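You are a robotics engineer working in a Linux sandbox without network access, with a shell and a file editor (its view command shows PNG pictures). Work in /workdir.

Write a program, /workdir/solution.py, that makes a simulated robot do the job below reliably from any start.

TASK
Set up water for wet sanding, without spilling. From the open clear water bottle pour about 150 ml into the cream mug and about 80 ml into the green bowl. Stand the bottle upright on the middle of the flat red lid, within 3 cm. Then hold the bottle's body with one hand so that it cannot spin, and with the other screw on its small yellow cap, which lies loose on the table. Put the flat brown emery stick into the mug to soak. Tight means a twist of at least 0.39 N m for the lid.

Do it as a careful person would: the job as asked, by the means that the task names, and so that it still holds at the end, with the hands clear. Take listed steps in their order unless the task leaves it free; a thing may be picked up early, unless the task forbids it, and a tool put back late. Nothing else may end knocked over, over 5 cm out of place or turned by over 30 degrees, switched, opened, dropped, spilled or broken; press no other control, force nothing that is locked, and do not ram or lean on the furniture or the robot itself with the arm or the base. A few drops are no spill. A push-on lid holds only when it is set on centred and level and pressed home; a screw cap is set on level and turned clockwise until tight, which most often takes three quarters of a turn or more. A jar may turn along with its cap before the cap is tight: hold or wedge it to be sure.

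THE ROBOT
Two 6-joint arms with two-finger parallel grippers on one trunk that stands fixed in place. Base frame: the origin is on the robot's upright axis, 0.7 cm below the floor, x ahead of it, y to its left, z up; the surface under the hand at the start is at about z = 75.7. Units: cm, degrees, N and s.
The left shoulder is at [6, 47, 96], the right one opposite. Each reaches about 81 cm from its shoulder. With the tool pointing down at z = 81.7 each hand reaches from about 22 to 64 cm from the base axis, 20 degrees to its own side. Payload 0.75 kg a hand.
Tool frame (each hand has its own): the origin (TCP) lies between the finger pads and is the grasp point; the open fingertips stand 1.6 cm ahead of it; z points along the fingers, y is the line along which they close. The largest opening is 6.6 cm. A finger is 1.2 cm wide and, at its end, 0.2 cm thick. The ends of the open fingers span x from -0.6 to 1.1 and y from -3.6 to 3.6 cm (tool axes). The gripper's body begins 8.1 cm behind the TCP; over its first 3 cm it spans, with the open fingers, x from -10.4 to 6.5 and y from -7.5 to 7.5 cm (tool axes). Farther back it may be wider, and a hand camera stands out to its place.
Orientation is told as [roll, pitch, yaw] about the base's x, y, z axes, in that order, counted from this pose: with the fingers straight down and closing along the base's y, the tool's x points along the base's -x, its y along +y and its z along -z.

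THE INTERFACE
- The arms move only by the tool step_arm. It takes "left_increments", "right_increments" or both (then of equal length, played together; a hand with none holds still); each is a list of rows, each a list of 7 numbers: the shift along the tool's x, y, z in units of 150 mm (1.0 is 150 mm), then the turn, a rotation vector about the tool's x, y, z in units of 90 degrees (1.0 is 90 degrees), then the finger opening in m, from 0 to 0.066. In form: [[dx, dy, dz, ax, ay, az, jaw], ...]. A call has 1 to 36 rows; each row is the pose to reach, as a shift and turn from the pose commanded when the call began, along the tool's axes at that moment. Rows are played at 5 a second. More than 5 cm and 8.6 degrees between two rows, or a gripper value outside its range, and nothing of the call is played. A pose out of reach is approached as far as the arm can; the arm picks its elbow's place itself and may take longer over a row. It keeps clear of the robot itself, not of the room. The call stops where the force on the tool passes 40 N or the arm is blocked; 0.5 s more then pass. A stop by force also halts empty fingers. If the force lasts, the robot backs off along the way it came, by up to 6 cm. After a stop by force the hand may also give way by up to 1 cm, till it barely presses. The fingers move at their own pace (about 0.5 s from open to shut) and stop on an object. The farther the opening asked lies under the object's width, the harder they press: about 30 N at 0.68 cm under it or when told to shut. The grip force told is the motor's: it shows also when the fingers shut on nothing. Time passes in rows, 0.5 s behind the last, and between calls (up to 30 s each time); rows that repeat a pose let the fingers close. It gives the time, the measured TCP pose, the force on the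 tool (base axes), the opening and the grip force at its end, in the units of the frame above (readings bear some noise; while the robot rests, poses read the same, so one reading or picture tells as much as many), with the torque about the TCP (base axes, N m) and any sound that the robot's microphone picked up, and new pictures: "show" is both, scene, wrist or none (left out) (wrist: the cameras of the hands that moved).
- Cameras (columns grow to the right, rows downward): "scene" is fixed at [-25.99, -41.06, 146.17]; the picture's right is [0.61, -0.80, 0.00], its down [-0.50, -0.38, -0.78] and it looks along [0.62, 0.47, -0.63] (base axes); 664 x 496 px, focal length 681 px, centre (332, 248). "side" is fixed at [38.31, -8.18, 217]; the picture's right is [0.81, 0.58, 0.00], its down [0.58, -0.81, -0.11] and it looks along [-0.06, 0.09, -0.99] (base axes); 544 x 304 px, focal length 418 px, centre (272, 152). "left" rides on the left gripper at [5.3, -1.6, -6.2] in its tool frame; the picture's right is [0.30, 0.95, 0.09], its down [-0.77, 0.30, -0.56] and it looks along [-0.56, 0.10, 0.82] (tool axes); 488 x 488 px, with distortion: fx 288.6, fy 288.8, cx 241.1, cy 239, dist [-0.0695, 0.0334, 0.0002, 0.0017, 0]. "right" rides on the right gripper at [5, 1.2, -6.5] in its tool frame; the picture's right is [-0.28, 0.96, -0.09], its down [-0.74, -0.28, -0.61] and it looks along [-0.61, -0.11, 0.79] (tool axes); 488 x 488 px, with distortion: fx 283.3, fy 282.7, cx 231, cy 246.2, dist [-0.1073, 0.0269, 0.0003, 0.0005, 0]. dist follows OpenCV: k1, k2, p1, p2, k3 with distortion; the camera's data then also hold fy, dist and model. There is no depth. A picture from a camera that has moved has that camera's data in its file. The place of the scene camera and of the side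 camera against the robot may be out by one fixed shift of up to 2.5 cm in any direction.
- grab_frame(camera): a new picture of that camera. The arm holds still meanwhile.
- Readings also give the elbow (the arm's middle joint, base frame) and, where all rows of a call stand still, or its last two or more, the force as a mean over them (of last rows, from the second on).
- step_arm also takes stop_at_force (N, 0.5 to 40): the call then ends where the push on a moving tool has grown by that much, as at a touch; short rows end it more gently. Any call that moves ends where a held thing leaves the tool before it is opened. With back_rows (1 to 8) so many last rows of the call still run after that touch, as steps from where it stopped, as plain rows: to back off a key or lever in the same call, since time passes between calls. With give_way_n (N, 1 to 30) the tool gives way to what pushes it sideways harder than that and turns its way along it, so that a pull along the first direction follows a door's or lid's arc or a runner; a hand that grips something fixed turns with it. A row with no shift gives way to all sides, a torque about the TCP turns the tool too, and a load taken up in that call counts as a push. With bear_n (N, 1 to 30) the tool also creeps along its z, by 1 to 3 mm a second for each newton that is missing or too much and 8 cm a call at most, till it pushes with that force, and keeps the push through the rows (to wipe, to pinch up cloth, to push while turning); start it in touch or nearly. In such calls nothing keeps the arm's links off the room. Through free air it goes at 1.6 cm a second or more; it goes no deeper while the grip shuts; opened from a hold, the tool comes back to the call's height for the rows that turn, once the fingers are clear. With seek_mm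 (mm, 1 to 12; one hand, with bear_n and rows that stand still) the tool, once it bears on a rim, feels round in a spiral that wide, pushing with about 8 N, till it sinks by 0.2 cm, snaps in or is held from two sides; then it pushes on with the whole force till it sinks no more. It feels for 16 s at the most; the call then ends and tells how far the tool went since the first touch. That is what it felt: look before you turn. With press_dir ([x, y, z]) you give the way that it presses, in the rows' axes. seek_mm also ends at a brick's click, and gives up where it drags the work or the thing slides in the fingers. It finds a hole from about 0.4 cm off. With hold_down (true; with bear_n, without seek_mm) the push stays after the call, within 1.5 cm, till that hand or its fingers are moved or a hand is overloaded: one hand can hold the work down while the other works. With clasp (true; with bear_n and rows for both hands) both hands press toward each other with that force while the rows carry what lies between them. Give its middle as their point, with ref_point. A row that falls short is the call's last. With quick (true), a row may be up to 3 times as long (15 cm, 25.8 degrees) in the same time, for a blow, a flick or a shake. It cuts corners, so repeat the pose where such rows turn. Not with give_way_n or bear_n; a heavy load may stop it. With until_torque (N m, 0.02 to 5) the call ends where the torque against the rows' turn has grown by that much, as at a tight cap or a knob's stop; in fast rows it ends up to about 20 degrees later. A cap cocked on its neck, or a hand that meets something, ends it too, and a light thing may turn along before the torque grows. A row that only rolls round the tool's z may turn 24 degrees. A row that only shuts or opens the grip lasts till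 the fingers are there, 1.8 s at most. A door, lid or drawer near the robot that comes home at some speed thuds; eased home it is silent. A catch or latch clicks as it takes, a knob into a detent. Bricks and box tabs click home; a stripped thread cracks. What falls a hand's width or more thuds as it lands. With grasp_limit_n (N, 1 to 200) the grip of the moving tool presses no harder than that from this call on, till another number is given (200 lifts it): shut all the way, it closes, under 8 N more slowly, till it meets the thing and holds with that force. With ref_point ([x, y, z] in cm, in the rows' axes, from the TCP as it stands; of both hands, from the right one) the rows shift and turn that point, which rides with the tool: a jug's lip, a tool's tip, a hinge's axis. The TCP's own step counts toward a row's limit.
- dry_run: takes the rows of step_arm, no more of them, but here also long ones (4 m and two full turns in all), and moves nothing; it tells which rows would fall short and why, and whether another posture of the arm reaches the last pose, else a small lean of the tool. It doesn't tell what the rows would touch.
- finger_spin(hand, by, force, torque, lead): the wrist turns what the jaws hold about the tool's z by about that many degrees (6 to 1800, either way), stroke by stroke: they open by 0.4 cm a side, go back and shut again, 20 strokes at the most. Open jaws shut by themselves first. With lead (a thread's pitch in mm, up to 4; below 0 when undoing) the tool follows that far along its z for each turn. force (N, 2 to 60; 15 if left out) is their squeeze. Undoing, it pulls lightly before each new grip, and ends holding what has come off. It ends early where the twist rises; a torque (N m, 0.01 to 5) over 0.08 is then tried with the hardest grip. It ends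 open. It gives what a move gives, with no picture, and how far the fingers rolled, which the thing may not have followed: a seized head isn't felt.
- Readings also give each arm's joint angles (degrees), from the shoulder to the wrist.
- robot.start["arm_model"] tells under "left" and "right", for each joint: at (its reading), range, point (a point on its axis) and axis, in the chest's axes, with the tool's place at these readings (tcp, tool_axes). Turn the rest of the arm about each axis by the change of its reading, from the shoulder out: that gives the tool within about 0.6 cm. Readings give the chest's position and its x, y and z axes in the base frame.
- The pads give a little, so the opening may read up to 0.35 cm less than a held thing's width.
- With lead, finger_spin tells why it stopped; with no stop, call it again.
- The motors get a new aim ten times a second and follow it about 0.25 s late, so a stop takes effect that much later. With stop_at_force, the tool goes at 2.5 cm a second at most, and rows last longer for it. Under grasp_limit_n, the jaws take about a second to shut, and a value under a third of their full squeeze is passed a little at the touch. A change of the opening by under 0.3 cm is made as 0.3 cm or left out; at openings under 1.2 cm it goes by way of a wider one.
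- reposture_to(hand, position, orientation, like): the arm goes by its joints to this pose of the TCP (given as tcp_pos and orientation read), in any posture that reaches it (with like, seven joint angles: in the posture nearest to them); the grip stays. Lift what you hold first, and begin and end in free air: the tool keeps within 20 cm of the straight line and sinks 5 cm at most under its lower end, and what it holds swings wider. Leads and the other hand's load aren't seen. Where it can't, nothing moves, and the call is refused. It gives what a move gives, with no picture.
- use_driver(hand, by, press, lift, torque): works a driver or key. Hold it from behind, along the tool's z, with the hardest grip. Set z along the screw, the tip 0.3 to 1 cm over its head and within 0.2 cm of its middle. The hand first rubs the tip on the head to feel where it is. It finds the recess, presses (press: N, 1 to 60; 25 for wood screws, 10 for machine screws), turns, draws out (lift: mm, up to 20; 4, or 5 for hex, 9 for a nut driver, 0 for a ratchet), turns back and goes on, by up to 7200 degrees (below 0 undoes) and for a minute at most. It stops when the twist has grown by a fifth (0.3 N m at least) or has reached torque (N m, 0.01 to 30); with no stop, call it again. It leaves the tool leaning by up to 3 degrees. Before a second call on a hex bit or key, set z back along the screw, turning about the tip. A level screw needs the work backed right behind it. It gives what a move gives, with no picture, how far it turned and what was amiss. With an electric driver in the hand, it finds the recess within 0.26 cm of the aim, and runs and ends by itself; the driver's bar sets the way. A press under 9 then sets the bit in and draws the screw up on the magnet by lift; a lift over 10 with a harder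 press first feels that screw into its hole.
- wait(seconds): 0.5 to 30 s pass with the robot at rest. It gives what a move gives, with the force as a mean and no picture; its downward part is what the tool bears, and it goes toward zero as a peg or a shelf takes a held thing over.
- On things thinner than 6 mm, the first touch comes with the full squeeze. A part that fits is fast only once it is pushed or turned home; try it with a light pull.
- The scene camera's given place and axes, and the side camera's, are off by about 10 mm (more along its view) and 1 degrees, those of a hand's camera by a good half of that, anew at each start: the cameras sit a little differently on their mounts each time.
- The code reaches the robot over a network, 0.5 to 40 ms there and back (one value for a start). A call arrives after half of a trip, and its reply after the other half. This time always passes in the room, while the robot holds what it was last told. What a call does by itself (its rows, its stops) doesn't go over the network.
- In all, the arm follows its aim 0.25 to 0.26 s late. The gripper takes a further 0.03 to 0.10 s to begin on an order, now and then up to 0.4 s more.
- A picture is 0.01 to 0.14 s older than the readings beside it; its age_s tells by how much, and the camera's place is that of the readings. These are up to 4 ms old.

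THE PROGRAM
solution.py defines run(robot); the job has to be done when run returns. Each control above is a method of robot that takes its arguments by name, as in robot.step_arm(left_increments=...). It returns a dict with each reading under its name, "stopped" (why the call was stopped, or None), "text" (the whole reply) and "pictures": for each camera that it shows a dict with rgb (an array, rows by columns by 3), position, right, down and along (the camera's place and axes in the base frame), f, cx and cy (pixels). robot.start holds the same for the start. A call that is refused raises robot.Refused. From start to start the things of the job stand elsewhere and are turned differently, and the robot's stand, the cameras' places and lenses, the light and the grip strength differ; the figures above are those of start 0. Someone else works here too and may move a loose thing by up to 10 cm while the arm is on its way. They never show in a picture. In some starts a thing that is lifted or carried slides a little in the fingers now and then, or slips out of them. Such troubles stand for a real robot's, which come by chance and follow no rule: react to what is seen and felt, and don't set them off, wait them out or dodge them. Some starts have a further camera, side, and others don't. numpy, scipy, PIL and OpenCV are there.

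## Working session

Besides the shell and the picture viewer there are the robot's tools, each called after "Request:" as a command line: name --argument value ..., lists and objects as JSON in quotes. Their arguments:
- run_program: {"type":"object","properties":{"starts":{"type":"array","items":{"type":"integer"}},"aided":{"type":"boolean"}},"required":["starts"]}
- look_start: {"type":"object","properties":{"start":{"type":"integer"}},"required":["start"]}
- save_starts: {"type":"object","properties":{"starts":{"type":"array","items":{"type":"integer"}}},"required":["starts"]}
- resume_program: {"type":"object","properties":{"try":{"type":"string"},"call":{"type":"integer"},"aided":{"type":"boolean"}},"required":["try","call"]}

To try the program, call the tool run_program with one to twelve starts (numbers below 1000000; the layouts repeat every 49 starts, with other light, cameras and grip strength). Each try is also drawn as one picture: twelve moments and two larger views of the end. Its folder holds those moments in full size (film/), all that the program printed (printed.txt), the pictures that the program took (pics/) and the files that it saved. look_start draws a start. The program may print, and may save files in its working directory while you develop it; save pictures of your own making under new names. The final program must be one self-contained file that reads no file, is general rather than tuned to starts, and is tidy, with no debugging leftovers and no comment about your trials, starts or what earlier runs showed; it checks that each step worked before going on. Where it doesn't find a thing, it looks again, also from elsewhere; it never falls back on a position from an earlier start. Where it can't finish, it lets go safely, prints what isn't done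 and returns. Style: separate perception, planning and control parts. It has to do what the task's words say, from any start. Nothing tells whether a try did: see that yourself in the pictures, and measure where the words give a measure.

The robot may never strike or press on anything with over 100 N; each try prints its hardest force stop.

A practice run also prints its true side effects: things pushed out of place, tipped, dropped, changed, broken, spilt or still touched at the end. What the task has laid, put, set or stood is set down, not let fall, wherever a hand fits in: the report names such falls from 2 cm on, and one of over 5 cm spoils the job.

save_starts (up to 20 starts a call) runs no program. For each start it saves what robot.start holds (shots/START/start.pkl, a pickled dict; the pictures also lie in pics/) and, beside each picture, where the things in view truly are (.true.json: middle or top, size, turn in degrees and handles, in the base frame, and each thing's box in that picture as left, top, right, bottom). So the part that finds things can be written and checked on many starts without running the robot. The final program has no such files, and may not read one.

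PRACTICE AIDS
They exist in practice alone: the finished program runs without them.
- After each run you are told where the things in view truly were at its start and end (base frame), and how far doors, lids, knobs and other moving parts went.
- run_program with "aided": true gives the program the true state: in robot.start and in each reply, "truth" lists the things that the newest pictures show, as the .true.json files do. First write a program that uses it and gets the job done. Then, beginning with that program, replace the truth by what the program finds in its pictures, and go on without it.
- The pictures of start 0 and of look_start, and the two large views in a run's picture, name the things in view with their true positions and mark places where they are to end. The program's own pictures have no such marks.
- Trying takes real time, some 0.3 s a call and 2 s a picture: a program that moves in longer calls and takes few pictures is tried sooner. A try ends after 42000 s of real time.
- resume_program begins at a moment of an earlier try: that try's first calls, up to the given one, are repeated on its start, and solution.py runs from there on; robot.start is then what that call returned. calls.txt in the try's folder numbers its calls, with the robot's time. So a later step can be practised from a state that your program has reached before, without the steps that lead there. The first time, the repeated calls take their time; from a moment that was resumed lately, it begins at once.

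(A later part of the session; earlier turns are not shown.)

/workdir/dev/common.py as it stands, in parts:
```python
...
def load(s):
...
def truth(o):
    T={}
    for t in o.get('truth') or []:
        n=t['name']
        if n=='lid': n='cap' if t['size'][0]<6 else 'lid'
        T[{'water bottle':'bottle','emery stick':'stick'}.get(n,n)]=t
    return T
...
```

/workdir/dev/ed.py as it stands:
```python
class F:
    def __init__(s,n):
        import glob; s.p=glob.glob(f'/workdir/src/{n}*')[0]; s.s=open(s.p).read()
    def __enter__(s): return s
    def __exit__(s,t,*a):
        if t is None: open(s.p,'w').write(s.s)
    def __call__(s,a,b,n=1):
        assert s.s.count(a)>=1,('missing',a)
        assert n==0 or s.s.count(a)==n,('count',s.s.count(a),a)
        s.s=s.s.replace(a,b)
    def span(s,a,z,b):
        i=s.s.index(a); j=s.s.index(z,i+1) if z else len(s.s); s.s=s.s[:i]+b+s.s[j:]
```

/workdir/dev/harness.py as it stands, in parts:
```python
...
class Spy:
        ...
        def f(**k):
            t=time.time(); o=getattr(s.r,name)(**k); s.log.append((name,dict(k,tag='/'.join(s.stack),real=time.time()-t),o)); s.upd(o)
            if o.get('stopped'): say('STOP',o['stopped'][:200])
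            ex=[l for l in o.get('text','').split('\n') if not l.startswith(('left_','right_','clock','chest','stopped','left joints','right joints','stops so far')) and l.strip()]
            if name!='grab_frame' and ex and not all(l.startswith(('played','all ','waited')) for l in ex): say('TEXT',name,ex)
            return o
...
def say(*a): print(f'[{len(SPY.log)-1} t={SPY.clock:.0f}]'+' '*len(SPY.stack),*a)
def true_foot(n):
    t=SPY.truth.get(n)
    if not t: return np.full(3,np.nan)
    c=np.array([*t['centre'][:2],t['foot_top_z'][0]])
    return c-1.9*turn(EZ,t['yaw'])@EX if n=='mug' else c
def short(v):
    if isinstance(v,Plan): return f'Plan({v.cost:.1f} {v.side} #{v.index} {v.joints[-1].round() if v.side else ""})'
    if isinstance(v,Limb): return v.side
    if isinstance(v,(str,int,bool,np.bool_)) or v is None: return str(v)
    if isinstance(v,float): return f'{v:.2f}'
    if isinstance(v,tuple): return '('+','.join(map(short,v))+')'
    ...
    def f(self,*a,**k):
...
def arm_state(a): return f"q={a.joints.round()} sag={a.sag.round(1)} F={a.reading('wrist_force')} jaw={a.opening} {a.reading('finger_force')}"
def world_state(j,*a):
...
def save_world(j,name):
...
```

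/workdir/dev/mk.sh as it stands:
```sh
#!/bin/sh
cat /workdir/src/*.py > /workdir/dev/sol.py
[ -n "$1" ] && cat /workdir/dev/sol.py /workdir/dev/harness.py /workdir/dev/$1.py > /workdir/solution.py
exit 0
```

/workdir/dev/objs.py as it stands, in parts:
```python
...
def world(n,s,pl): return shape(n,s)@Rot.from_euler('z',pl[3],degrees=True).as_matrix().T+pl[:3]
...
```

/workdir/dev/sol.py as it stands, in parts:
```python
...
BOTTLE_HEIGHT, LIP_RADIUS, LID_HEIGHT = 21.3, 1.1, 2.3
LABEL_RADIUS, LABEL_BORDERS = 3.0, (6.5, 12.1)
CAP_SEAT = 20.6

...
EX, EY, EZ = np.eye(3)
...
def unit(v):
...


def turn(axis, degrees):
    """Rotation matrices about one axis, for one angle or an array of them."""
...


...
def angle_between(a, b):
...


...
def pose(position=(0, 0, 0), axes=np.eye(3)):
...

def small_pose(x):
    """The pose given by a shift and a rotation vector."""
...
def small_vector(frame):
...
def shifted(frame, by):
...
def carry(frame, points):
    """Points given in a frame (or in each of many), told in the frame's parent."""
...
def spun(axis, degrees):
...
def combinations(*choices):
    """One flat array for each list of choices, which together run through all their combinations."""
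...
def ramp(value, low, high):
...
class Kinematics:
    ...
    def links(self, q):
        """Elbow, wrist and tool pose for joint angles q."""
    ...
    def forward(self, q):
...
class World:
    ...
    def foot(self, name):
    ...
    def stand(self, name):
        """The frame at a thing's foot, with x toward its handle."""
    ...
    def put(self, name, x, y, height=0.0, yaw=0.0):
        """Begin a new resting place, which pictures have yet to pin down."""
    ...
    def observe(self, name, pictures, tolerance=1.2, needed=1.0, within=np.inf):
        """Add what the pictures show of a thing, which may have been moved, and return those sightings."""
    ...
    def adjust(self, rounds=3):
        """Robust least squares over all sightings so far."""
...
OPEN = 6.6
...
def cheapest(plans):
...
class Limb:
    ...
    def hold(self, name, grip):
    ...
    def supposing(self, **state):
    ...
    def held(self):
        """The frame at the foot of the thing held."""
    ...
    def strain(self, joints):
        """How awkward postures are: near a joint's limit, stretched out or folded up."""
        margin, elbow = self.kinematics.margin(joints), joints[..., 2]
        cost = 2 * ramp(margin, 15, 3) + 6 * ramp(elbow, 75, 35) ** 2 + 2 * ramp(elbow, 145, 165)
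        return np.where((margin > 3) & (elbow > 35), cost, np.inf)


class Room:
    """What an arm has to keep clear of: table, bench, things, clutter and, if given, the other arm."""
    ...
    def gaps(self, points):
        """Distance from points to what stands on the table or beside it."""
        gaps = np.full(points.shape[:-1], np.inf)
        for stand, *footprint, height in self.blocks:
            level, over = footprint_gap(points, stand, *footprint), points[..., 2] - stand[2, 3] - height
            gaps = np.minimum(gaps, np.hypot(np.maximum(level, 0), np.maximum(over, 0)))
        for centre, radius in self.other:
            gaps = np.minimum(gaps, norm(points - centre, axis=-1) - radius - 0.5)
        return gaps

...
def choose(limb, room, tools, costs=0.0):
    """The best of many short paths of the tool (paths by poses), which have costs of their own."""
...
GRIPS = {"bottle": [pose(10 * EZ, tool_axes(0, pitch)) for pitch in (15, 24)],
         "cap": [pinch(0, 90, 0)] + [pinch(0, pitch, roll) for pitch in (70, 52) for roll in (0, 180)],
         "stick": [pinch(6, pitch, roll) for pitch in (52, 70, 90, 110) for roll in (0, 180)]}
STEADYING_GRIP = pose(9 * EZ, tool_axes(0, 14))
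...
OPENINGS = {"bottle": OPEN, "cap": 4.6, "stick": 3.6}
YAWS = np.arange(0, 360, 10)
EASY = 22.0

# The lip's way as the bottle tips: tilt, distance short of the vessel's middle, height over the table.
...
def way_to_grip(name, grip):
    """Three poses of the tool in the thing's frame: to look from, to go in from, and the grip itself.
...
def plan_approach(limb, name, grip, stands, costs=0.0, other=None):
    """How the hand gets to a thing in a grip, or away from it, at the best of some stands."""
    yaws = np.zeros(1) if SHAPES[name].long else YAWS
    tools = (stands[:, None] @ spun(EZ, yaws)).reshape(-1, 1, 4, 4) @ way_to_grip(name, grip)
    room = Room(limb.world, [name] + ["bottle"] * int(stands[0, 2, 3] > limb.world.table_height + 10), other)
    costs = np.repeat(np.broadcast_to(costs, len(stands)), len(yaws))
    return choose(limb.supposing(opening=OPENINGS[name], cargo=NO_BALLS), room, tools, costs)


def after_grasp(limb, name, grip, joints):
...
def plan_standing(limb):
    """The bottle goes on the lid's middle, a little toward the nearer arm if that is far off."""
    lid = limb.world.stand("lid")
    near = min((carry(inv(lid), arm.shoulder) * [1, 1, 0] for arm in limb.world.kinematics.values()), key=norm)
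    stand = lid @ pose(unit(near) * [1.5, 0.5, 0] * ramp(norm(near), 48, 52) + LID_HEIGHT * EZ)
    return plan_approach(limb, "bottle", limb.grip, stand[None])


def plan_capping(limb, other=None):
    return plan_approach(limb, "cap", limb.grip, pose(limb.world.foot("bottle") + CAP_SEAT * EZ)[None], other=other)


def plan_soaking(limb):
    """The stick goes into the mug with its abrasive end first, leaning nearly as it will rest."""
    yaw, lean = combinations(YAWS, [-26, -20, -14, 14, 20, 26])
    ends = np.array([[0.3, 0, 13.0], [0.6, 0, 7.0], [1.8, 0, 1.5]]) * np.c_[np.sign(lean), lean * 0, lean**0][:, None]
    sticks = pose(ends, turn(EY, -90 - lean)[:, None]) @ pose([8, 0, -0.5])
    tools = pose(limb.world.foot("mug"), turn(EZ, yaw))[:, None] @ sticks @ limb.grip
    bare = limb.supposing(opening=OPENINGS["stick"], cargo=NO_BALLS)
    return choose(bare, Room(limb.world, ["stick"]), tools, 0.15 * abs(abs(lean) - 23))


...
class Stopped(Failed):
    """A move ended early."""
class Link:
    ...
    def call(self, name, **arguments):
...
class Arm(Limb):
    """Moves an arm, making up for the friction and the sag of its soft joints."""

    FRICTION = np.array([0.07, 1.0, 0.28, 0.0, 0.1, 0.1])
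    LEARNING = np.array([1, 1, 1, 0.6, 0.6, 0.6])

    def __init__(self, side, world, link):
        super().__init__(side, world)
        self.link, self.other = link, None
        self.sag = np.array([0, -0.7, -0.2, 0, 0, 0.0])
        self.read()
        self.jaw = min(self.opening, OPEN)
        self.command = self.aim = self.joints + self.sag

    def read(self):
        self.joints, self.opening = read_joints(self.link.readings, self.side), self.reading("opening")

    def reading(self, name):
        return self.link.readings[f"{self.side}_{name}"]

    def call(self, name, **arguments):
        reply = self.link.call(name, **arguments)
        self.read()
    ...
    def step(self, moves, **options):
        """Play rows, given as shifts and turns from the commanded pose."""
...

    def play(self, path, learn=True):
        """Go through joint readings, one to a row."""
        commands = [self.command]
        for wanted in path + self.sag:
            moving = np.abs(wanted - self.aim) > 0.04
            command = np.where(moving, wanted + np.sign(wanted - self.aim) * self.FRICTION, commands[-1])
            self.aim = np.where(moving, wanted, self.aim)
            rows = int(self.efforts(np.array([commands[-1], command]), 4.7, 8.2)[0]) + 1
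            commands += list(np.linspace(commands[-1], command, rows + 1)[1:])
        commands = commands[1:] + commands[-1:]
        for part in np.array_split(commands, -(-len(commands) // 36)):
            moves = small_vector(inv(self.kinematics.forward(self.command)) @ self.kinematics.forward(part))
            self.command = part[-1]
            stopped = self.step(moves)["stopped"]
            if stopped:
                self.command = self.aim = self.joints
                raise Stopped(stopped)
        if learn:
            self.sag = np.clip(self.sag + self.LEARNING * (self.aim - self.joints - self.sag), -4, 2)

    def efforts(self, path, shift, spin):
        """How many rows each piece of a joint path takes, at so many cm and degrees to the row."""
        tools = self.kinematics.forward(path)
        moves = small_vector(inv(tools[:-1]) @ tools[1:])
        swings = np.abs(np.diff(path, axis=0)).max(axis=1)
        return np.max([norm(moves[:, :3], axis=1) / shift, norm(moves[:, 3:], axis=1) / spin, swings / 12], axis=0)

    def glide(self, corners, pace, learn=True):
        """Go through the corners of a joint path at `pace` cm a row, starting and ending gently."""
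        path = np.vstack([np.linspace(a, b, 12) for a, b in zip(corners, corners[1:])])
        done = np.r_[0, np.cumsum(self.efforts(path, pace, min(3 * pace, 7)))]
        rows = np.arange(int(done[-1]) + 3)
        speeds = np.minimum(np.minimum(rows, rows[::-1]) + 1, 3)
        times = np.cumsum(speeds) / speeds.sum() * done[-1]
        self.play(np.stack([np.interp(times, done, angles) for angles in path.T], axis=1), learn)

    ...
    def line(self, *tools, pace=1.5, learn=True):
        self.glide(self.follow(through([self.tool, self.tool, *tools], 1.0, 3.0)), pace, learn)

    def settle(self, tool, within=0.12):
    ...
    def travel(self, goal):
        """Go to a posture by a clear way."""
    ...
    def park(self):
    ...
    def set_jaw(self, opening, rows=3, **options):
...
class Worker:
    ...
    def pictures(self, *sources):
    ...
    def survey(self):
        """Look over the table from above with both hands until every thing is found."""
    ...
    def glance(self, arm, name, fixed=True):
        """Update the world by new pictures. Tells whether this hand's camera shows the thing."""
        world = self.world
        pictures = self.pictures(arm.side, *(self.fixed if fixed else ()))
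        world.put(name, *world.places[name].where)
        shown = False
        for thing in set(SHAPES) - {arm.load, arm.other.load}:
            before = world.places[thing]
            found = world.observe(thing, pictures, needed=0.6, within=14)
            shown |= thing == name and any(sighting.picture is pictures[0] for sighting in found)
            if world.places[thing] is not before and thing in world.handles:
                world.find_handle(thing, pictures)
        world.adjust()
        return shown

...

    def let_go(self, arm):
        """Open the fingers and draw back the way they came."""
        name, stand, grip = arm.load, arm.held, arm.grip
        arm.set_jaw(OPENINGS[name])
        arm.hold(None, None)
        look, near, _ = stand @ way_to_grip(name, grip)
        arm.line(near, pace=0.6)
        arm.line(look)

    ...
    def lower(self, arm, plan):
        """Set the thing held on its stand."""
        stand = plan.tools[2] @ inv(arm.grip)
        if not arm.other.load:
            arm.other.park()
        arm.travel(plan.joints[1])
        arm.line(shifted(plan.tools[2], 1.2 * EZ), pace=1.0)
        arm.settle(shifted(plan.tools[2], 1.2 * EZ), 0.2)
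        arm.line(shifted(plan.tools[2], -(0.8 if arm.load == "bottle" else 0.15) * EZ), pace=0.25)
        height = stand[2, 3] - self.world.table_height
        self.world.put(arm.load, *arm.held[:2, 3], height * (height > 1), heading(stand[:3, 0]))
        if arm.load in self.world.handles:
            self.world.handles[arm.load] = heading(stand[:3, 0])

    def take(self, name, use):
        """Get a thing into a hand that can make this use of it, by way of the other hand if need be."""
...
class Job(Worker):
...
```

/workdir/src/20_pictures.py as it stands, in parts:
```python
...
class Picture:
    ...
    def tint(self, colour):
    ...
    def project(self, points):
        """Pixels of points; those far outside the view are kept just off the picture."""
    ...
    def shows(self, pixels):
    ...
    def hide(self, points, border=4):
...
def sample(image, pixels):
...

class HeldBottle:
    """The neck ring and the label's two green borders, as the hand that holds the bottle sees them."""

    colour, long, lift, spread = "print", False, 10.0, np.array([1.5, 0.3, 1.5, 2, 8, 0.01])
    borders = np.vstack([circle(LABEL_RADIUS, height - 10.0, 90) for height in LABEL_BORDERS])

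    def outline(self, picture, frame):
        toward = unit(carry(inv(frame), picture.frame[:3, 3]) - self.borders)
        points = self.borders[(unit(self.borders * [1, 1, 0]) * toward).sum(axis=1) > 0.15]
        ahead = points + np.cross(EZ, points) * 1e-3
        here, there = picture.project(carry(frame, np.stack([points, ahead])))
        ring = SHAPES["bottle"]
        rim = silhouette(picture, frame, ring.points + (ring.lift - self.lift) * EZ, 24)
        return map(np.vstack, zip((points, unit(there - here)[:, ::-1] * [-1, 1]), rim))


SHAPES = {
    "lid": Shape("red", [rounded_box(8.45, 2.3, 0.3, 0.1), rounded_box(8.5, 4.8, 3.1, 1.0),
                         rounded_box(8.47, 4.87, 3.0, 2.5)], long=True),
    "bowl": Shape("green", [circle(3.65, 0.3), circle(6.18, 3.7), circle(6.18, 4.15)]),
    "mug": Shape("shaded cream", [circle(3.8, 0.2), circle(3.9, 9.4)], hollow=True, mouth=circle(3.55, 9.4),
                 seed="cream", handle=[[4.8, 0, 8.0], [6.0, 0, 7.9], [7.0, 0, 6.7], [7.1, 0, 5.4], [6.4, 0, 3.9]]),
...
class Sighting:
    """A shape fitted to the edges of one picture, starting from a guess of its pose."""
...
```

```bash
cd /workdir/dev; cat f2.py; ls ../runs; head -c 2500 ../runs/013_*/printed.txt; grep -h TEXT ../runs/012_*/printed.txt | cut -c1-400 | head -20
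```

```text
def main(robot):
    j=Job(robot); W=j.world; D=[]
    for c,d in robot.start['pictures'].items(): W.develop(c,d,robot.start)
    for a in j.arms.values():
        a.other.park(); a.park()
        def raw(q,n,tag):
            P=np.linspace(a.command,q,n+1)[1:]; P=np.vstack([P,P[-1:]])
            a.step(small_vector(inv(a.kinematics.forward(a.command))@a.kinematics.forward(P))); a.command=q.copy()
            D.append((a.side,tag,q.copy(),a.joints.copy(),a.reading('wrist_force'),a.reading('torque'),read_tool(j.link.readings,a.side)))
        for q in ([45,-15,110,10,80,20],[50,20,65,-10,95,-40],[60,32,65,70,-40,50],[45,0,120,-60,-60,-100],[55,40,55,100,45,100]):
            q=np.array(q,float); F=a.kinematics.forward(q)
            a.call('reposture_to',hand=a.side,position=F[:3,3].tolist(),orientation=Rotation.from_matrix(F[:3,:3]@TOOL_DOWN).as_euler('xyz',degrees=True).tolist(),like=np.insert(q,2,0).tolist()); a.command=q
            raw(q-3,3,'start'); raw(q+2,6,'plus'); raw(q+2,4,'rest')
            for k in range(1,10): raw(q+2-.4*k,1,'m')
            raw(q-5,5,'minus'); raw(q-5,4,'rest')
    pickle.dump(D,open('D.pkl','wb'))
004_start0
005_start0
006_start0
007_start0
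007_start4
007_start7
008_start0
009_start0
010_start0
011_start0
011_start147
011_start196
011_start245
011_start49
011_start98
012_start0
012_start1
012_start10
012_start7
013_start0
013_start1
013_start10
013_start7
==> ../runs/013_start0/printed.txt <==
[1 t=4] r travel([ 10.  -35.  115.    0.   40.   60.1]) -> None dq=[-0.1 -0.6  0.1  0.5  0.1 -0.3] q=[ 10. -36. 115.   0.  40.  60.] sag=[ 0.1 -0.1 -0.3 -0.3 -0.1  0.2] F=[9.7, 3.3, 9.0] jaw=6.6 0.1 
[2 t=7] l travel([ 10.  -35.  115.    0.   40.   59.8]) -> None dq=[-0.4 -0.9  0.   1.   0.5 -0.7] q=[ 10. -36. 115.   1.  40.  59.] sag=[ 0.4  0.2 -0.2 -0.6 -0.3  0.4] F=[9.8, -2.3, 8.8] jaw=6.6 0.0 
[78 t=106] l travel([ 10.  -35.  115.   94.6  40.   95.3]) -> None dq=[ 0.8  0.3  0.3 -0.6 -0.7  0.2] q=[ 11. -35. 115.  94.  39.  96.] sag=[-0.4 -0.1 -0.5 -0.2  0.1  0.3] F=[11.2, -1.9, 7.1] jaw=6.6 0.0 
Traceback (most recent call last):
  File "solution.py", line 1090, in call
    reply = getattr(self.robot, name)(**arguments)
  File "solution.py", line 1402, in f
    t=time.time(); o=getattr(s.r,name)(**k); s.log.append((name,dict(k,tag='/'.join(s.stack),real=time.time()-t),o)); s.upd(o)
                     ~~~~~~~~~~~~~~~~~^^^^^
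Refused: it found no way there; nothing moved

During handling of the above exception, another exception occurred:

Traceback (most recent call last):
  File "solution.py", line 1462, in run
    try: main(SPY)
         ~~~~^^^^^
  File "solution.py", line 1476, in main
    a.call('reposture_to',hand=a.side,position=F[:3,3].tolist(),orientation=Rotation.from_matrix(F[:3,:3]@TOOL_DOWN).as_euler('xyz',degrees=True).tolist(),like=np.insert(q,2,0).tolist()); a.command=q
    ~~~~~~^^^^^^^^^^^^^^^^^^^^^^^^^^^^^^^^^^^^^^^^^^^^^^^^^^^^^^^^^^^^^^^^^^^^^^^^^^^^^^^^^^^^^^^^^^^^^^^^^^^^^^^^^^^^^^^^^^^^^^^^^^^^^^^^^^^^^^^^^^^^^^^^^^^^^^^^^^^^^^^^^^^^^^^^^^^^^^^^
  File "solution.py", line 1119, in call
    reply = self.link.call(name, **arguments)
  File "solution.py", line 1092, in call
    raise Failed(f"the robot refused {name}: {refusal}")
<run_path>.Failed: the robot refused reposture_to: it found no way there; nothing moved

REAL 133 CPU 1 SIM 181.2
                                                                                                                                                                                                                                                                                                                                                                                                                         
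==> ../runs/013_start1/printed.txt <==
[1 t=4] r travel([ 10.  -35.  115.   -0.1  40.   60. ]) -> None dq=[ 0.  -0.9  0.1  0.   0.1  0.3] q=[ 10. -36. 115.  -0.  40.  60.] sag=[ 0.   0.2 -0.3  0.  -0.1 -0.2] F=[9.2, 3.0, 9.0] jaw=6.59 0.1 
[2 t=7] l travel([ 10.  -35.  115.    0.   40.   59.5]) -> None dq=[-0.6 -1.   0.2  1.4  0.3 -1.2] q=[  9. -36. 115.   1.  40.  58.] sag=[ 0.6  0.3 -0.4 -0.8 -0.2  0.7] F=[9.0, -2.5, 10.0] jaw=6.59 0.1 
[78 t=105] l travel([ 10.  -35.  115.   94.6  40.   95.4]) -> None dq=[ 1.1  0.5  0.  -0.9 -0.5  0.5] q=[ 11. -34. 115.  94.  40.  96.] sag=[-0.5 -0.2 -0.4 -0.3  0.1  0.4] F=[10.2, 0.1, 7.7] jaw=6.59 0.0 
REAL 147 CPU 1 SIM 198.9
                                                                                                                                                                                                                                                                                                                                                                                                                                                                                                                                                                                                                                                                                                                                                                                                                                                                                                                                                                                                                                                                                                                                                                                                                                                                                                                                                                                                                                                                                                                                                            

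==> ../runs/013_start10/printed.txt <==
[1 t=3] r travel([ 10.  -35.  115.    0.1  40.    0.1]) -> None dq=[-0.2 -0.3 -0.2  0.4  0.5 -0.5] q=[ 10. -35. 115.   0.  40.  -0.] sag=[ 0.2 -0.4  0.  -0.2 -0.3  0.3] F=[9.1, 0.3, 8.4] jaw=6.59 0.1 
[2 t=6] l travel([ 10.  -35.  115.    0.1  40.   28.4]) -> None dq=[ 0.4 -0.2 -0.1 -0.5  0.4  0.3] q=[ 10. -35. 115.  -0.  40.  29.] sag=[-0.4 -0.5 -0.1  0.3 -0.2 -0.2] F=[9.9, -3.0, 8.5] jaw=6.59 0.0 
Traceback (most recent call last):
  File "solution.py", line 1090, in call
    reply = getattr(self.robot, name)(**arguments)
  File "solution.py", line 1402, in f
    t=time.time(); o=getattr(s.r,name)(**k); s.log.append((name,dict(k,tag='/'.join(s.stack),real=time.time()-t),o)); s.upd(o)
                     ~~~~~~~~~~~~~~~~~^^^^^
Refused: it found no way there; nothing moved

During handling of the above exception, another exception occurred:

Traceback (most recent call last):
  File "solution.py", line 1462, in run
    try: main(SPY)
         ~~~~^^^^^
  File "solution.py", line 1476, in main
    a.call('reposture_to',hand=a.side,position=F[:3,3].tolist(),orientation=Rotation.from_matrix(F[:3,:3]@TOOL_DOWN).as_euler('xyz',degrees=True).tolist(),like=np.insert(q,2,0).tolist()); a.command=q
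    ~~~~~~^^^^^^^^^^^^^^^^^^^^^^^^^^^^^^^^^^^^^^^^^^^^^^^^^^^^^^^^^^^^^^^^^^^^^^^^^^^^^^^^^^^^^^^^^^^^^^^^^^^^^^^^^^^^^^^^^^^^^^^^^^^^^^^^^^^^^^^^^^^^^^^^^^^^^^^^^^^^^^^^^^^^^^^^^^^^^^^^
  File "solution.py", line 1119, in call
    reply = self.link.call(name, **arguments)
  File "solution.py", line 1092, in call
    raise Failed(f"the robot refused {name}: {refusal}")
<run_path>.Failed: the robot refused reposture_to: it found no way there; nothing moved

REAL 55 CPU 1 SIM 82.0
                                                                                                                                                                                                                                                                                                                                                                                                                                                                                                                                                                                                                                      
==> ../runs/013_start7/printed.txt <==
[1 t=4] r travel([ 10.  -35.  115.    0.   40.   60.3]) -> None dq=[-0.5 -0.6  0.1  1.1  0.  -0.8] q=[ 10. -36. 115.   1.  40.  60.] sag=[ 0.5 -0.1 -0.3 -0.7  0.   0.5] F=[9.6, 3.8, 9.6] jaw=6.6 0.0 
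[2 t=7] l travel([ 10.  -35.  115.    0.1  40.   50.3]) -> None dq=[ 0.  -0.6  0.2  0.1 -0.1  0. ] q=[ 10. -36. 115.   0.  40.  50.] sag=[ 0.  -0.1 -0.4 -0.1  0.1  0. ] F=[10.8, -2.7, 8.6] jaw=6.6 0.0 
Traceback (most recent call last):
  File "solution.py", line 1090, in call
    reply = getattr(self.robot, name)(**arguments)
  File "solution.py", line 1402, in f
    t=time.time(); o=getattr(s.r,name)(**k); s.log.append((name,dict(k,tag='/'.join(s.stack),real=time.time()-t),o)); s.upd(o)
                     ~~~~~~~~~~~~~~~~~^^^^^
Refused: it found no way there; nothing moved

During handling of the above exception, another exception occurred:

Traceback (most recent call last):
  File "solution.py", line 1462, in run
    try: main(SPY)
         ~~~~^^^^^
  File "solution.py", line 1476, in main
    a.call('reposture_to',hand=a.side,position=F[:3,3].tolist(),orientation=Rotation.from_matrix(F[:3,:3]@TOOL_DOWN).as_euler('xyz',degrees=True).tolist(),like=np.insert(q,2,0).tolist()); a.command=q
    ~~~~~~^^^^^^^^^^^^^^^^^^^^^^^^^^^^^^^^^^^^^^^^^^^^^^^^^^^^^^^^^^^^^^^^^^^^^^^^^^^^^^^^^^^^^^^^^^^^^^^^^^^^^^^^^^^^^^^^^^^^^^^^^^^^^^^^^^^^^^^^^^^^^^^^^^^^^^^^^^^^^^^^^^^^^^^^^^^^^^^^
  File "solution.py", line 1119, in call
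    reply = self.link.call(name, **arguments)
  File "solution.py", line 1092, in call
    raise Failed(f"the robot refused {name}: {refusal}")
<run_path>.Failed: the robot refused reposture_to: it found no way there; nothing moved

REAL 62 CPU 1 SIM 83.7
                                                                                                                                                                                                                                                                                                                                                                                                                                                                                                                                                                                                                                       [47 t=114]  TEXT step_arm ['right hand out of reach, approached as far as the arm can: row 24 (row 24: the arm would meet the other arm; short by 1.4 cm and 1.0 degrees)']
```

```bash
cd /workdir/dev; cat > /tmp/e.py <<'EOF'
from ed import F
with F('70') as f:
    f.span('    FRICTION = np.array','    def read(self)','''    def __init__(self, side, world, link):
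        super().__init__(side, world)
        self.link, self.other = link, None
        self.read()
        self.jaw, self.senses = min(self.opening, OPEN), np.zeros(6)
        self.aim, self.command = self.joints, self.joints + self.lead(self.joints)

    def lead(self, joints):
        """How far the command has to lie ahead of the joints, given the senses in which they last turned."""
        _, wrist, tool = self.kinematics.links(joints)
        levers = norm((np.array([wrist, tool[:3, 3]]) - self.kinematics.shoulder)[:, :2], axis=1)
        droop = levers @ [0.036, 0.014 * (self.load == "bottle")] - 0.3
        friction = [0.1, 0.4 + 0.45 * abs(droop), 0.35, 0.12, 0.24, 0.1]
        return self.senses * friction - [0, droop, 0.35, 0, 0, 0]

''')
    f.span('    def play(self','    def efforts','''    def play(self, path, free=True):
        """Go through joint readings, one to a row. In free air, what is left over corrects later commands."""
        commands = [self.command]
        for wanted in path:
            moving = np.abs(wanted - self.aim) > 0.04
            self.senses = np.where(moving, np.sign(wanted - self.aim), self.senses)
            self.aim = np.where(moving, wanted, self.aim)
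            command = self.aim + self.lead(wanted)
            rows = int(self.efforts(np.array([commands[-1], command]), 4.7, 8.2)[0]) + 1
            commands += list(np.linspace(commands[-1], command, rows + 1)[1:])
        commands = commands[1:] + commands[-1:]
        for part in np.array_split(commands, -(-len(commands) // 36)):
            moves = small_vector(inv(self.kinematics.forward(self.command)) @ self.kinematics.forward(part))
            self.command = part[-1]
            stopped = self.step(moves)["stopped"]
            if stopped:
                self.command = self.aim = self.joints
                raise Stopped(stopped)
        if free:
            miss = self.joints - self.aim
            miss = miss - np.clip(0.35 * miss, -0.15, 0.15)
            self.command, self.aim = self.command + miss, self.aim + miss

''')
    f('learn=True','free=True',0); f('pace, learn)','pace, free)'); f('axis=1), learn)','axis=1), free)')
EOF
python3 /tmp/e.py 2>&1 || PYTHONPATH=. python3 /tmp/e.py; sh mk.sh; python3 - <<'EOF'
from common import *
import numpy as np
for s in range(49):
    st,tr,ot=load(s)
    S={h:np.array(st['arm_model'][h]['point'][1][:2]) for h in('left','right')}
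    d=lambda n:'%2.0f/%2.0f'%tuple(np.linalg.norm(np.array(tr[n]['centre'][:2])-S[h]) for h in S) if n in tr else '--'
    print(s,' '.join(f'{n[:3]} {d(n)}' for n in('lid','cap','stick','mug','bowl','bottle')),'lid',np.round(tr['lid']['centre'][:2]),round(tr['lid']['yaw']))
EOF
```

```text
Traceback (most recent call last):
  File "/tmp/e.py", line 1, in <module>
    from ed import F
ModuleNotFoundError: No module named 'ed'
0 lid 62/41 cap 52/52 sti 77/31 mug 37/79 bow 78/46 bot 58/57 lid [ 26. -11.] 84
1 lid 57/47 cap 46/58 sti 77/30 mug 33/69 bow 76/49 bot 54/63 lid [28. -6.] 97
2 lid 59/47 cap 48/58 sti 75/36 mug 47/77 bow 85/51 bot 64/53 lid [30. -7.] 92
3 lid 57/46 cap 45/58 sti 74/35 mug 49/65 bow 78/50 bot 61/54 lid [27. -6.] 93
4 lid 55/51 cap 45/62 sti 74/40 mug 33/81 bow 75/56 bot 58/61 lid [31. -2.] 103
5 lid 66/49 cap 57/57 sti 73/35 mug 47/82 bow 84/57 bot 68/60 lid [ 38. -11.] 97
6 lid 61/44 cap 51/55 sti 77/29 mug 39/72 bow 76/54 bot 60/62 lid [29. -9.] 89
7 lid 54/50 cap 44/61 sti 71/38 mug 42/77 bow 68/56 bot 51/66 lid [28. -2.] 95
8 lid 57/49 cap 48/60 sti 73/38 mug 35/75 bow 79/54 bot 52/70 lid [30. -4.] 84
9 lid 53/50 cap 44/61 sti 73/39 mug 37/80 bow 73/49 bot 54/64 lid [28. -2.] 88
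10 lid 46/78 cap 41/89 sti 58/62 mug 46/107 bow 68/82 bot 49/97 lid [44. 21.] 90
11 lid 54/53 cap 44/63 sti 73/42 mug 36/72 bow 69/58 bot 54/67 lid [31. -1.] 95
12 lid 113/44 cap -- sti 130/49 mug 112/59 bow 132/59 bot 120/59 lid [ 48. -57.] 46
13 lid 56/50 cap 46/61 sti 69/36 mug 46/79 bow 76/53 bot 57/63 lid [30. -3.] 88
14 lid 51/53 cap 40/64 sti 67/38 mug 34/76 bow 65/60 bot 50/64 lid [28.  1.] 97
15 lid 55/49 cap 46/60 sti 71/39 mug 41/69 bow 70/54 bot 59/61 lid [29. -4.] 91
16 lid 53/55 cap 45/66 sti 64/43 mug 50/78 bow 69/59 bot 59/69 lid [33.  1.] 86
17 lid 54/54 cap 44/65 sti 69/38 mug 41/86 bow 71/60 bot 57/70 lid [32.  0.] 93
18 lid 54/51 cap 45/63 sti 73/42 mug 31/77 bow 70/56 bot 56/66 lid [30. -2.] 81
19 lid 50/75 cap 45/86 sti 58/57 mug 46/97 bow 68/81 bot 57/93 lid [46. 16.] 93
20 lid 56/45 cap 44/58 sti 73/33 mug 38/76 bow 71/49 bot 51/65 lid [25. -6.] 93
21 lid 54/53 cap 45/64 sti 72/37 mug 41/89 bow 72/56 bot 60/59 lid [32. -1.] 89
22 lid 58/55 cap 47/60 sti 75/52 mug 29/74 bow 67/71 bot 54/67 lid [38. -2.] 129
23 lid 58/46 cap 48/57 sti 76/39 mug 50/64 bow 80/48 bot 63/58 lid [27. -6.] 91
24 lid 55/49 cap 45/59 sti 74/36 mug 28/81 bow 72/51 bot 49/70 lid [28. -4.] 94
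25 lid 56/45 cap 46/57 sti 72/32 mug 41/85 bow 69/51 bot 57/58 lid [25. -6.] 87
26 lid 58/46 cap 48/57 sti 77/36 mug 35/81 bow 72/51 bot 55/59 lid [27. -6.] 88
27 lid 64/51 cap 51/55 sti 80/51 mug 43/71 bow 69/69 bot 58/68 lid [38. -8.] 131
28 lid 63/42 cap 54/54 sti 76/29 mug 41/71 bow 79/50 bot 65/55 lid [ 30. -12.] 83
29 lid 57/47 cap 46/58 sti 76/32 mug 42/70 bow 70/52 bot 54/61 lid [28. -5.] 76
30 lid 59/44 cap 50/56 sti 77/31 mug 52/66 bow 74/51 bot 62/56 lid [27. -8.] 83
31 lid 58/49 cap 49/60 sti 73/35 mug 37/72 bow 75/53 bot 64/61 lid [32. -5.] 75
32 lid 53/49 cap 43/60 sti 69/40 mug 39/83 bow 70/53 bot 52/67 lid [26. -2.] 84
33 lid 58/46 cap 48/57 sti 74/32 mug 48/68 bow 72/53 bot 59/57 lid [28. -7.] 85
34 lid 60/48 cap 50/59 sti 75/33 mug 50/69 bow 74/54 bot 58/61 lid [32. -7.] 92
35 lid 60/44 cap 49/55 sti 79/37 mug 39/74 bow 74/52 bot 54/66 lid [28. -8.] 90
36 lid 55/50 cap 45/61 sti 71/37 mug 45/73 bow 71/55 bot 53/63 lid [30. -2.] 90
37 lid 58/44 cap 47/55 sti 78/34 mug 39/69 bow 75/48 bot 63/55 lid [26. -8.] 98
38 lid 39/77 cap 36/88 sti 60/64 mug 47/102 bow 62/79 bot 48/87 lid [37. 23.] 87
39 lid 56/50 cap 46/61 sti 74/37 mug 37/77 bow 73/58 bot 55/62 lid [30. -3.] 91
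40 lid 60/43 cap 50/54 sti 77/31 mug 42/70 bow 80/46 bot 55/60 lid [26. -9.] 81
41 lid 54/50 cap 44/62 sti 71/36 mug 37/85 bow 70/54 bot 53/67 lid [28. -3.] 89
42 lid 58/49 cap 49/60 sti 73/46 mug 37/69 bow 75/56 bot 57/66 lid [31. -5.] 84
43 lid 60/46 cap 51/56 sti 80/31 mug 47/80 bow 79/51 bot 63/55 lid [30. -8.] 88
44 lid 61/46 cap 50/57 sti 75/35 mug 42/75 bow 75/52 bot 51/64 lid [31. -8.] 93
45 lid 56/48 cap 45/58 sti 68/40 mug 34/69 bow 75/54 bot 48/70 lid [28. -5.] 96
46 lid 55/49 cap 46/61 sti 69/34 mug 36/79 bow 77/46 bot 56/60 lid [28. -3.] 87
47 lid 57/48 cap 46/60 sti 78/37 mug 41/81 bow 68/55 bot 55/62 lid [29. -5.] 93
48 lid 60/45 cap 50/56 sti 76/34 mug 49/73 bow 76/50 bot 63/58 lid [30. -9.] 92
```

```bash
cd /workdir/dev; cat > /tmp/e.py <<'EOF'
from ed import F
with F('05') as f:
    f('LABEL_RADIUS, LABEL_BORDERS = 3.0, (6.5, 12.1)\n','')
with F('20') as f:
    f.span('class HeldBottle:','SHAPES = {','')
    f.s+='''
def arc(radius, height, half_angle, count):
    return turn(EZ, np.linspace(-half_angle, half_angle, count)) @ [-radius, 0, height]


# Points on the label's two green borders and on the neck ring, then points just beside them.
BOTTLE_MARKS = np.vstack([arc(2.9, 6.15, 55, 14), arc(2.9, 11.55, 55, 22), arc(1.6, 19.85, 95, 14),
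                          arc(2.9, 5.95, 55, 14), arc(2.9, 11.33, 55, 22), arc(1.95, 19.85, 95, 14)])


def bottle_in_hand(picture, expected):
    """The frame of the bottle, which may have slid or tipped between the fingers, and how clearly it shows."""
    def frames(changes):
        return expected @ pose(10 * EZ) @ small_pose(changes) @ pose(-10 * EZ)

    def votes(changes):
        pixels = picture.project(carry(frames(changes), BOTTLE_MARKS))
        on, beside = np.split(np.where(picture.shows(pixels), sample(picture.tint("print"), pixels), np.nan), 2, axis=1)
        return np.nan_to_num(on - beside).mean(axis=1) - changes**2 @ [0.04, 0.1, 0.002, 0.002, 0.0004, 0]

    changes = np.column_stack(combinations(np.arange(-1.2, 1.3, 0.3), 0, np.arange(-4, 3, 0.12), 0, np.arange(-12, 13, 1.5), 0))
    nudges = np.column_stack(combinations(*[[-1, 0, 1]] * 5, 0)) * [0.2, 0.1, 0.1, 1, 1, 0]
    for size in (1, 1, 0.6, 0.6, 0.3, 0.3, 0.15, 0):
        changes = changes[votes(changes).argmax()] + size * nudges
    return frames(changes[0]), votes(changes[:1])[0]


def seen_in_hand(picture, name, expected):
    """The frame at the foot of a held thing as its hand's camera shows it, or None."""
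    if name == "bottle":
        frame, clearness = bottle_in_hand(picture, expected)
        return frame if clearness > 0.2 else None
    shape = SHAPES[name]
    sighting = Sighting(picture, shape, expected @ pose(shape.lift * EZ), 24)
    picture.hide(carry(sighting.frame, shape.points), 3)
    return sighting.frame @ pose(-shape.lift * EZ) if sighting.good else None

'''
with F('50') as f:
    f('''6 * ramp(elbow, 75, 35) ** 2 + 2 * ramp(elbow, 145, 165)
        return np.where((margin > 3) & (elbow > 35), cost, np.inf)''','''9 * ramp(elbow, 75, 25) ** 2 + 2 * ramp(elbow, 145, 165)
        return np.where((margin > 3) & (elbow > 25), cost, np.inf)''')
    f('- radius - 0.5)','- radius - 1.5)')
with F('60') as f:
    f('''[name] + ["bottle"] * int(stands[0, 2, 3] > limb.world.table_height + 10), other)''','''[name], other)''')
    f('EASY = 22.0\n','')
    f.span('def plan_capping','def plan_soaking','''def plan_capping(limb, other=None):
    """The hand comes to the neck leaning back toward its shoulder, which spares its reach, and ends level."""
    neck = limb.world.foot("bottle") + CAP_SEAT * EZ
    back = unit((limb.kinematics.shoulder - neck) * [1, 1, 0])
    way = pose(neck + [1.5 * back + 4.5 * EZ, 2 * EZ, 0 * EZ], turn(np.cross(EZ, back), np.array([9, 2, 0])))
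    bare = limb.supposing(opening=OPENINGS["cap"])
    return choose(bare, Room(limb.world, ["cap", "bottle"], other), way @ spun(EZ, YAWS)[:, None] @ limb.grip)


''')
    f('unit(near) * [1.5, 0.5, 0] * ramp(norm(near), 48, 52)','unit(near) * [2.2, 0.5, 0] * ramp(norm(near), 49, 54)')
with F('80') as f:
    f('''        world.put(name, *world.places[name].where)
''','''        if arm.load:
            seen = seen_in_hand(pictures[0], arm.load, arm.held)
            arm.hold(arm.load, arm.grip if seen is None else inv(seen) @ arm.tool)
        world.put(name, *world.places[name].where)
''')
    f('''    def let_go(self, arm):''','''    def let_go(self, arm, plan=None):''')
    f('''        name, stand, grip = arm.load, arm.held, arm.grip
        arm.set_jaw(OPENINGS[name])
        arm.hold(None, None)
        look, near, _ = stand @ way_to_grip(name, grip)
''','''        way = plan.tools if plan else way_to_grip(arm.load, arm.grip)
        look, near, _ = arm.tool @ inv(way[2]) @ way
        arm.set_jaw(OPENINGS[arm.load])
        arm.hold(None, None)
''')
    f('* EZ), pace=0.25)','* EZ), pace=0.25, free=False)')
EOF
PYTHONPATH=. python3 /tmp/e.py
cat > f3.py <<'EOF'

def tr(*ns): return ' | '.join(f"{n} {np.array(t['centre'])} z{t['foot_top_z']} tilt {t.get('tilt')} yaw {t.get('yaw')}" for n in ns for t in [SPY.truth[n]])
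def main(robot):
    j=Job(robot); j.survey(); W=j.world; save_world(j,'world.pkl')
    arm,plan=j.take('bottle',plan_standing); j.glance(arm,'lid'); say('grip',small_vector(inv(arm.grip)@GRIPS['bottle'][0]))
    j.lower(arm,plan_standing(arm)); j.let_go(arm); j.glance(arm,'bottle')
    arm,plan=j.take('cap',plan_capping); g0=arm.grip
    arm.other.park(); arm.travel(plan.joints[0]); way=inv(W.stand('bottle'))@plan.tools@inv(arm.grip)
    at=lambda k,dz=0: shifted(W.stand('bottle')@way[k]@arm.grip,dz*EZ)
    for k in range(2):
        j.glance(arm,'bottle',k==0); say('grip',small_vector(g0@inv(arm.grip)),'rel',arm.held[:3,3]-W.foot('bottle'),true_foot('cap')-true_foot('bottle'),angle_between(arm.held[:3,2],EZ),tr('cap'))
        arm.line(at(1))
    arm.line(at(2,1.2)); arm.settle(at(2,1.2))
    for dz in (.6,.2,-.2,-.6):
        arm.line(at(2,dz),pace=.2,free=False); j.pictures(arm.side); say('rel',arm.held[:3,3]-W.foot('bottle'),true_foot('cap')-true_foot('bottle'),tr('cap','bottle'))
    j.let_go(arm,plan); j.pictures(arm.side); say(true_foot('cap')-true_foot('bottle'),tr('cap','bottle'))
    W.put('cap',*W.foot('bottle')[:2],W.places['bottle'].where[2]+CAP_SEAT)
    G=shifted(GRIPS['cap'][0],.1*EZ)
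    sp=cheapest(plan_capping(after_grasp(a,'cap',G,a.joints)) for a in j.arms.values()); say(short(sp)); S=j.arms[sp.side]; H=S.other
    S.park(); cap=W.places.pop('cap')
    hp=plan_approach(H,'bottle',STEADYING_GRIP,W.stand('bottle')[None],other=S.supposing(joints=sp.joints[2])); say(short(hp))
    H.set_jaw(OPEN,1); H.travel(hp.joints[0]); P=j.pictures(H.side); W.places['cap']=cap; W.observe('cap',P); W.adjust(); W.places['bottle'].where[:2]=cap.where[:2]; say(world_state(j,H))
    d=np.r_[W.foot('cap')[:2]-(hp.tools[2]@inv(STEADYING_GRIP))[:2,3],0]; T=shifted(hp.tools,d)
    H.line(T[1]); H.settle(T[1]); H.line(T[2],pace=.5); H.settle(T[2],.2); H.set_jaw(0,5,grasp_limit_n=25); H.load='x'; j.pictures(H.side); say(tr('cap','bottle'))
    b=W.places.pop('bottle'); W.places.pop('cap'); S.set_jaw(4.6,1); W.places['bottle']=b; S.travel(sp.joints[0]); W.places['cap']=cap
    way=inv(sp.tools[2]@inv(G))@sp.tools; R=(sp.tools[2]@inv(G))[:3,:3]
    for k in (0,1):
        P=j.pictures(S.side); W.put('cap',*W.places['cap'].where); W.observe('cap',P); W.adjust(); say(world_state(j,S)); T=pose(W.foot('cap'),R)@way; S.line(T[1])
    S.line(T[2],pace=.5); S.settle(T[2]); j.pictures(S.side); say(tr('cap','bottle'))
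    S.set_jaw(4.0,1,grasp_limit_n=200)
    for k in range(3):
        r=S.call('finger_spin',hand=S.side,by=(120,720,360)[k],force=15,torque=.55,lead=3); say(arm_state(S),arm_state(H)); j.pictures(S.side,H.side); say(tr('cap','bottle'))
EOF
sh mk.sh f3
```

```text
(no output)
```

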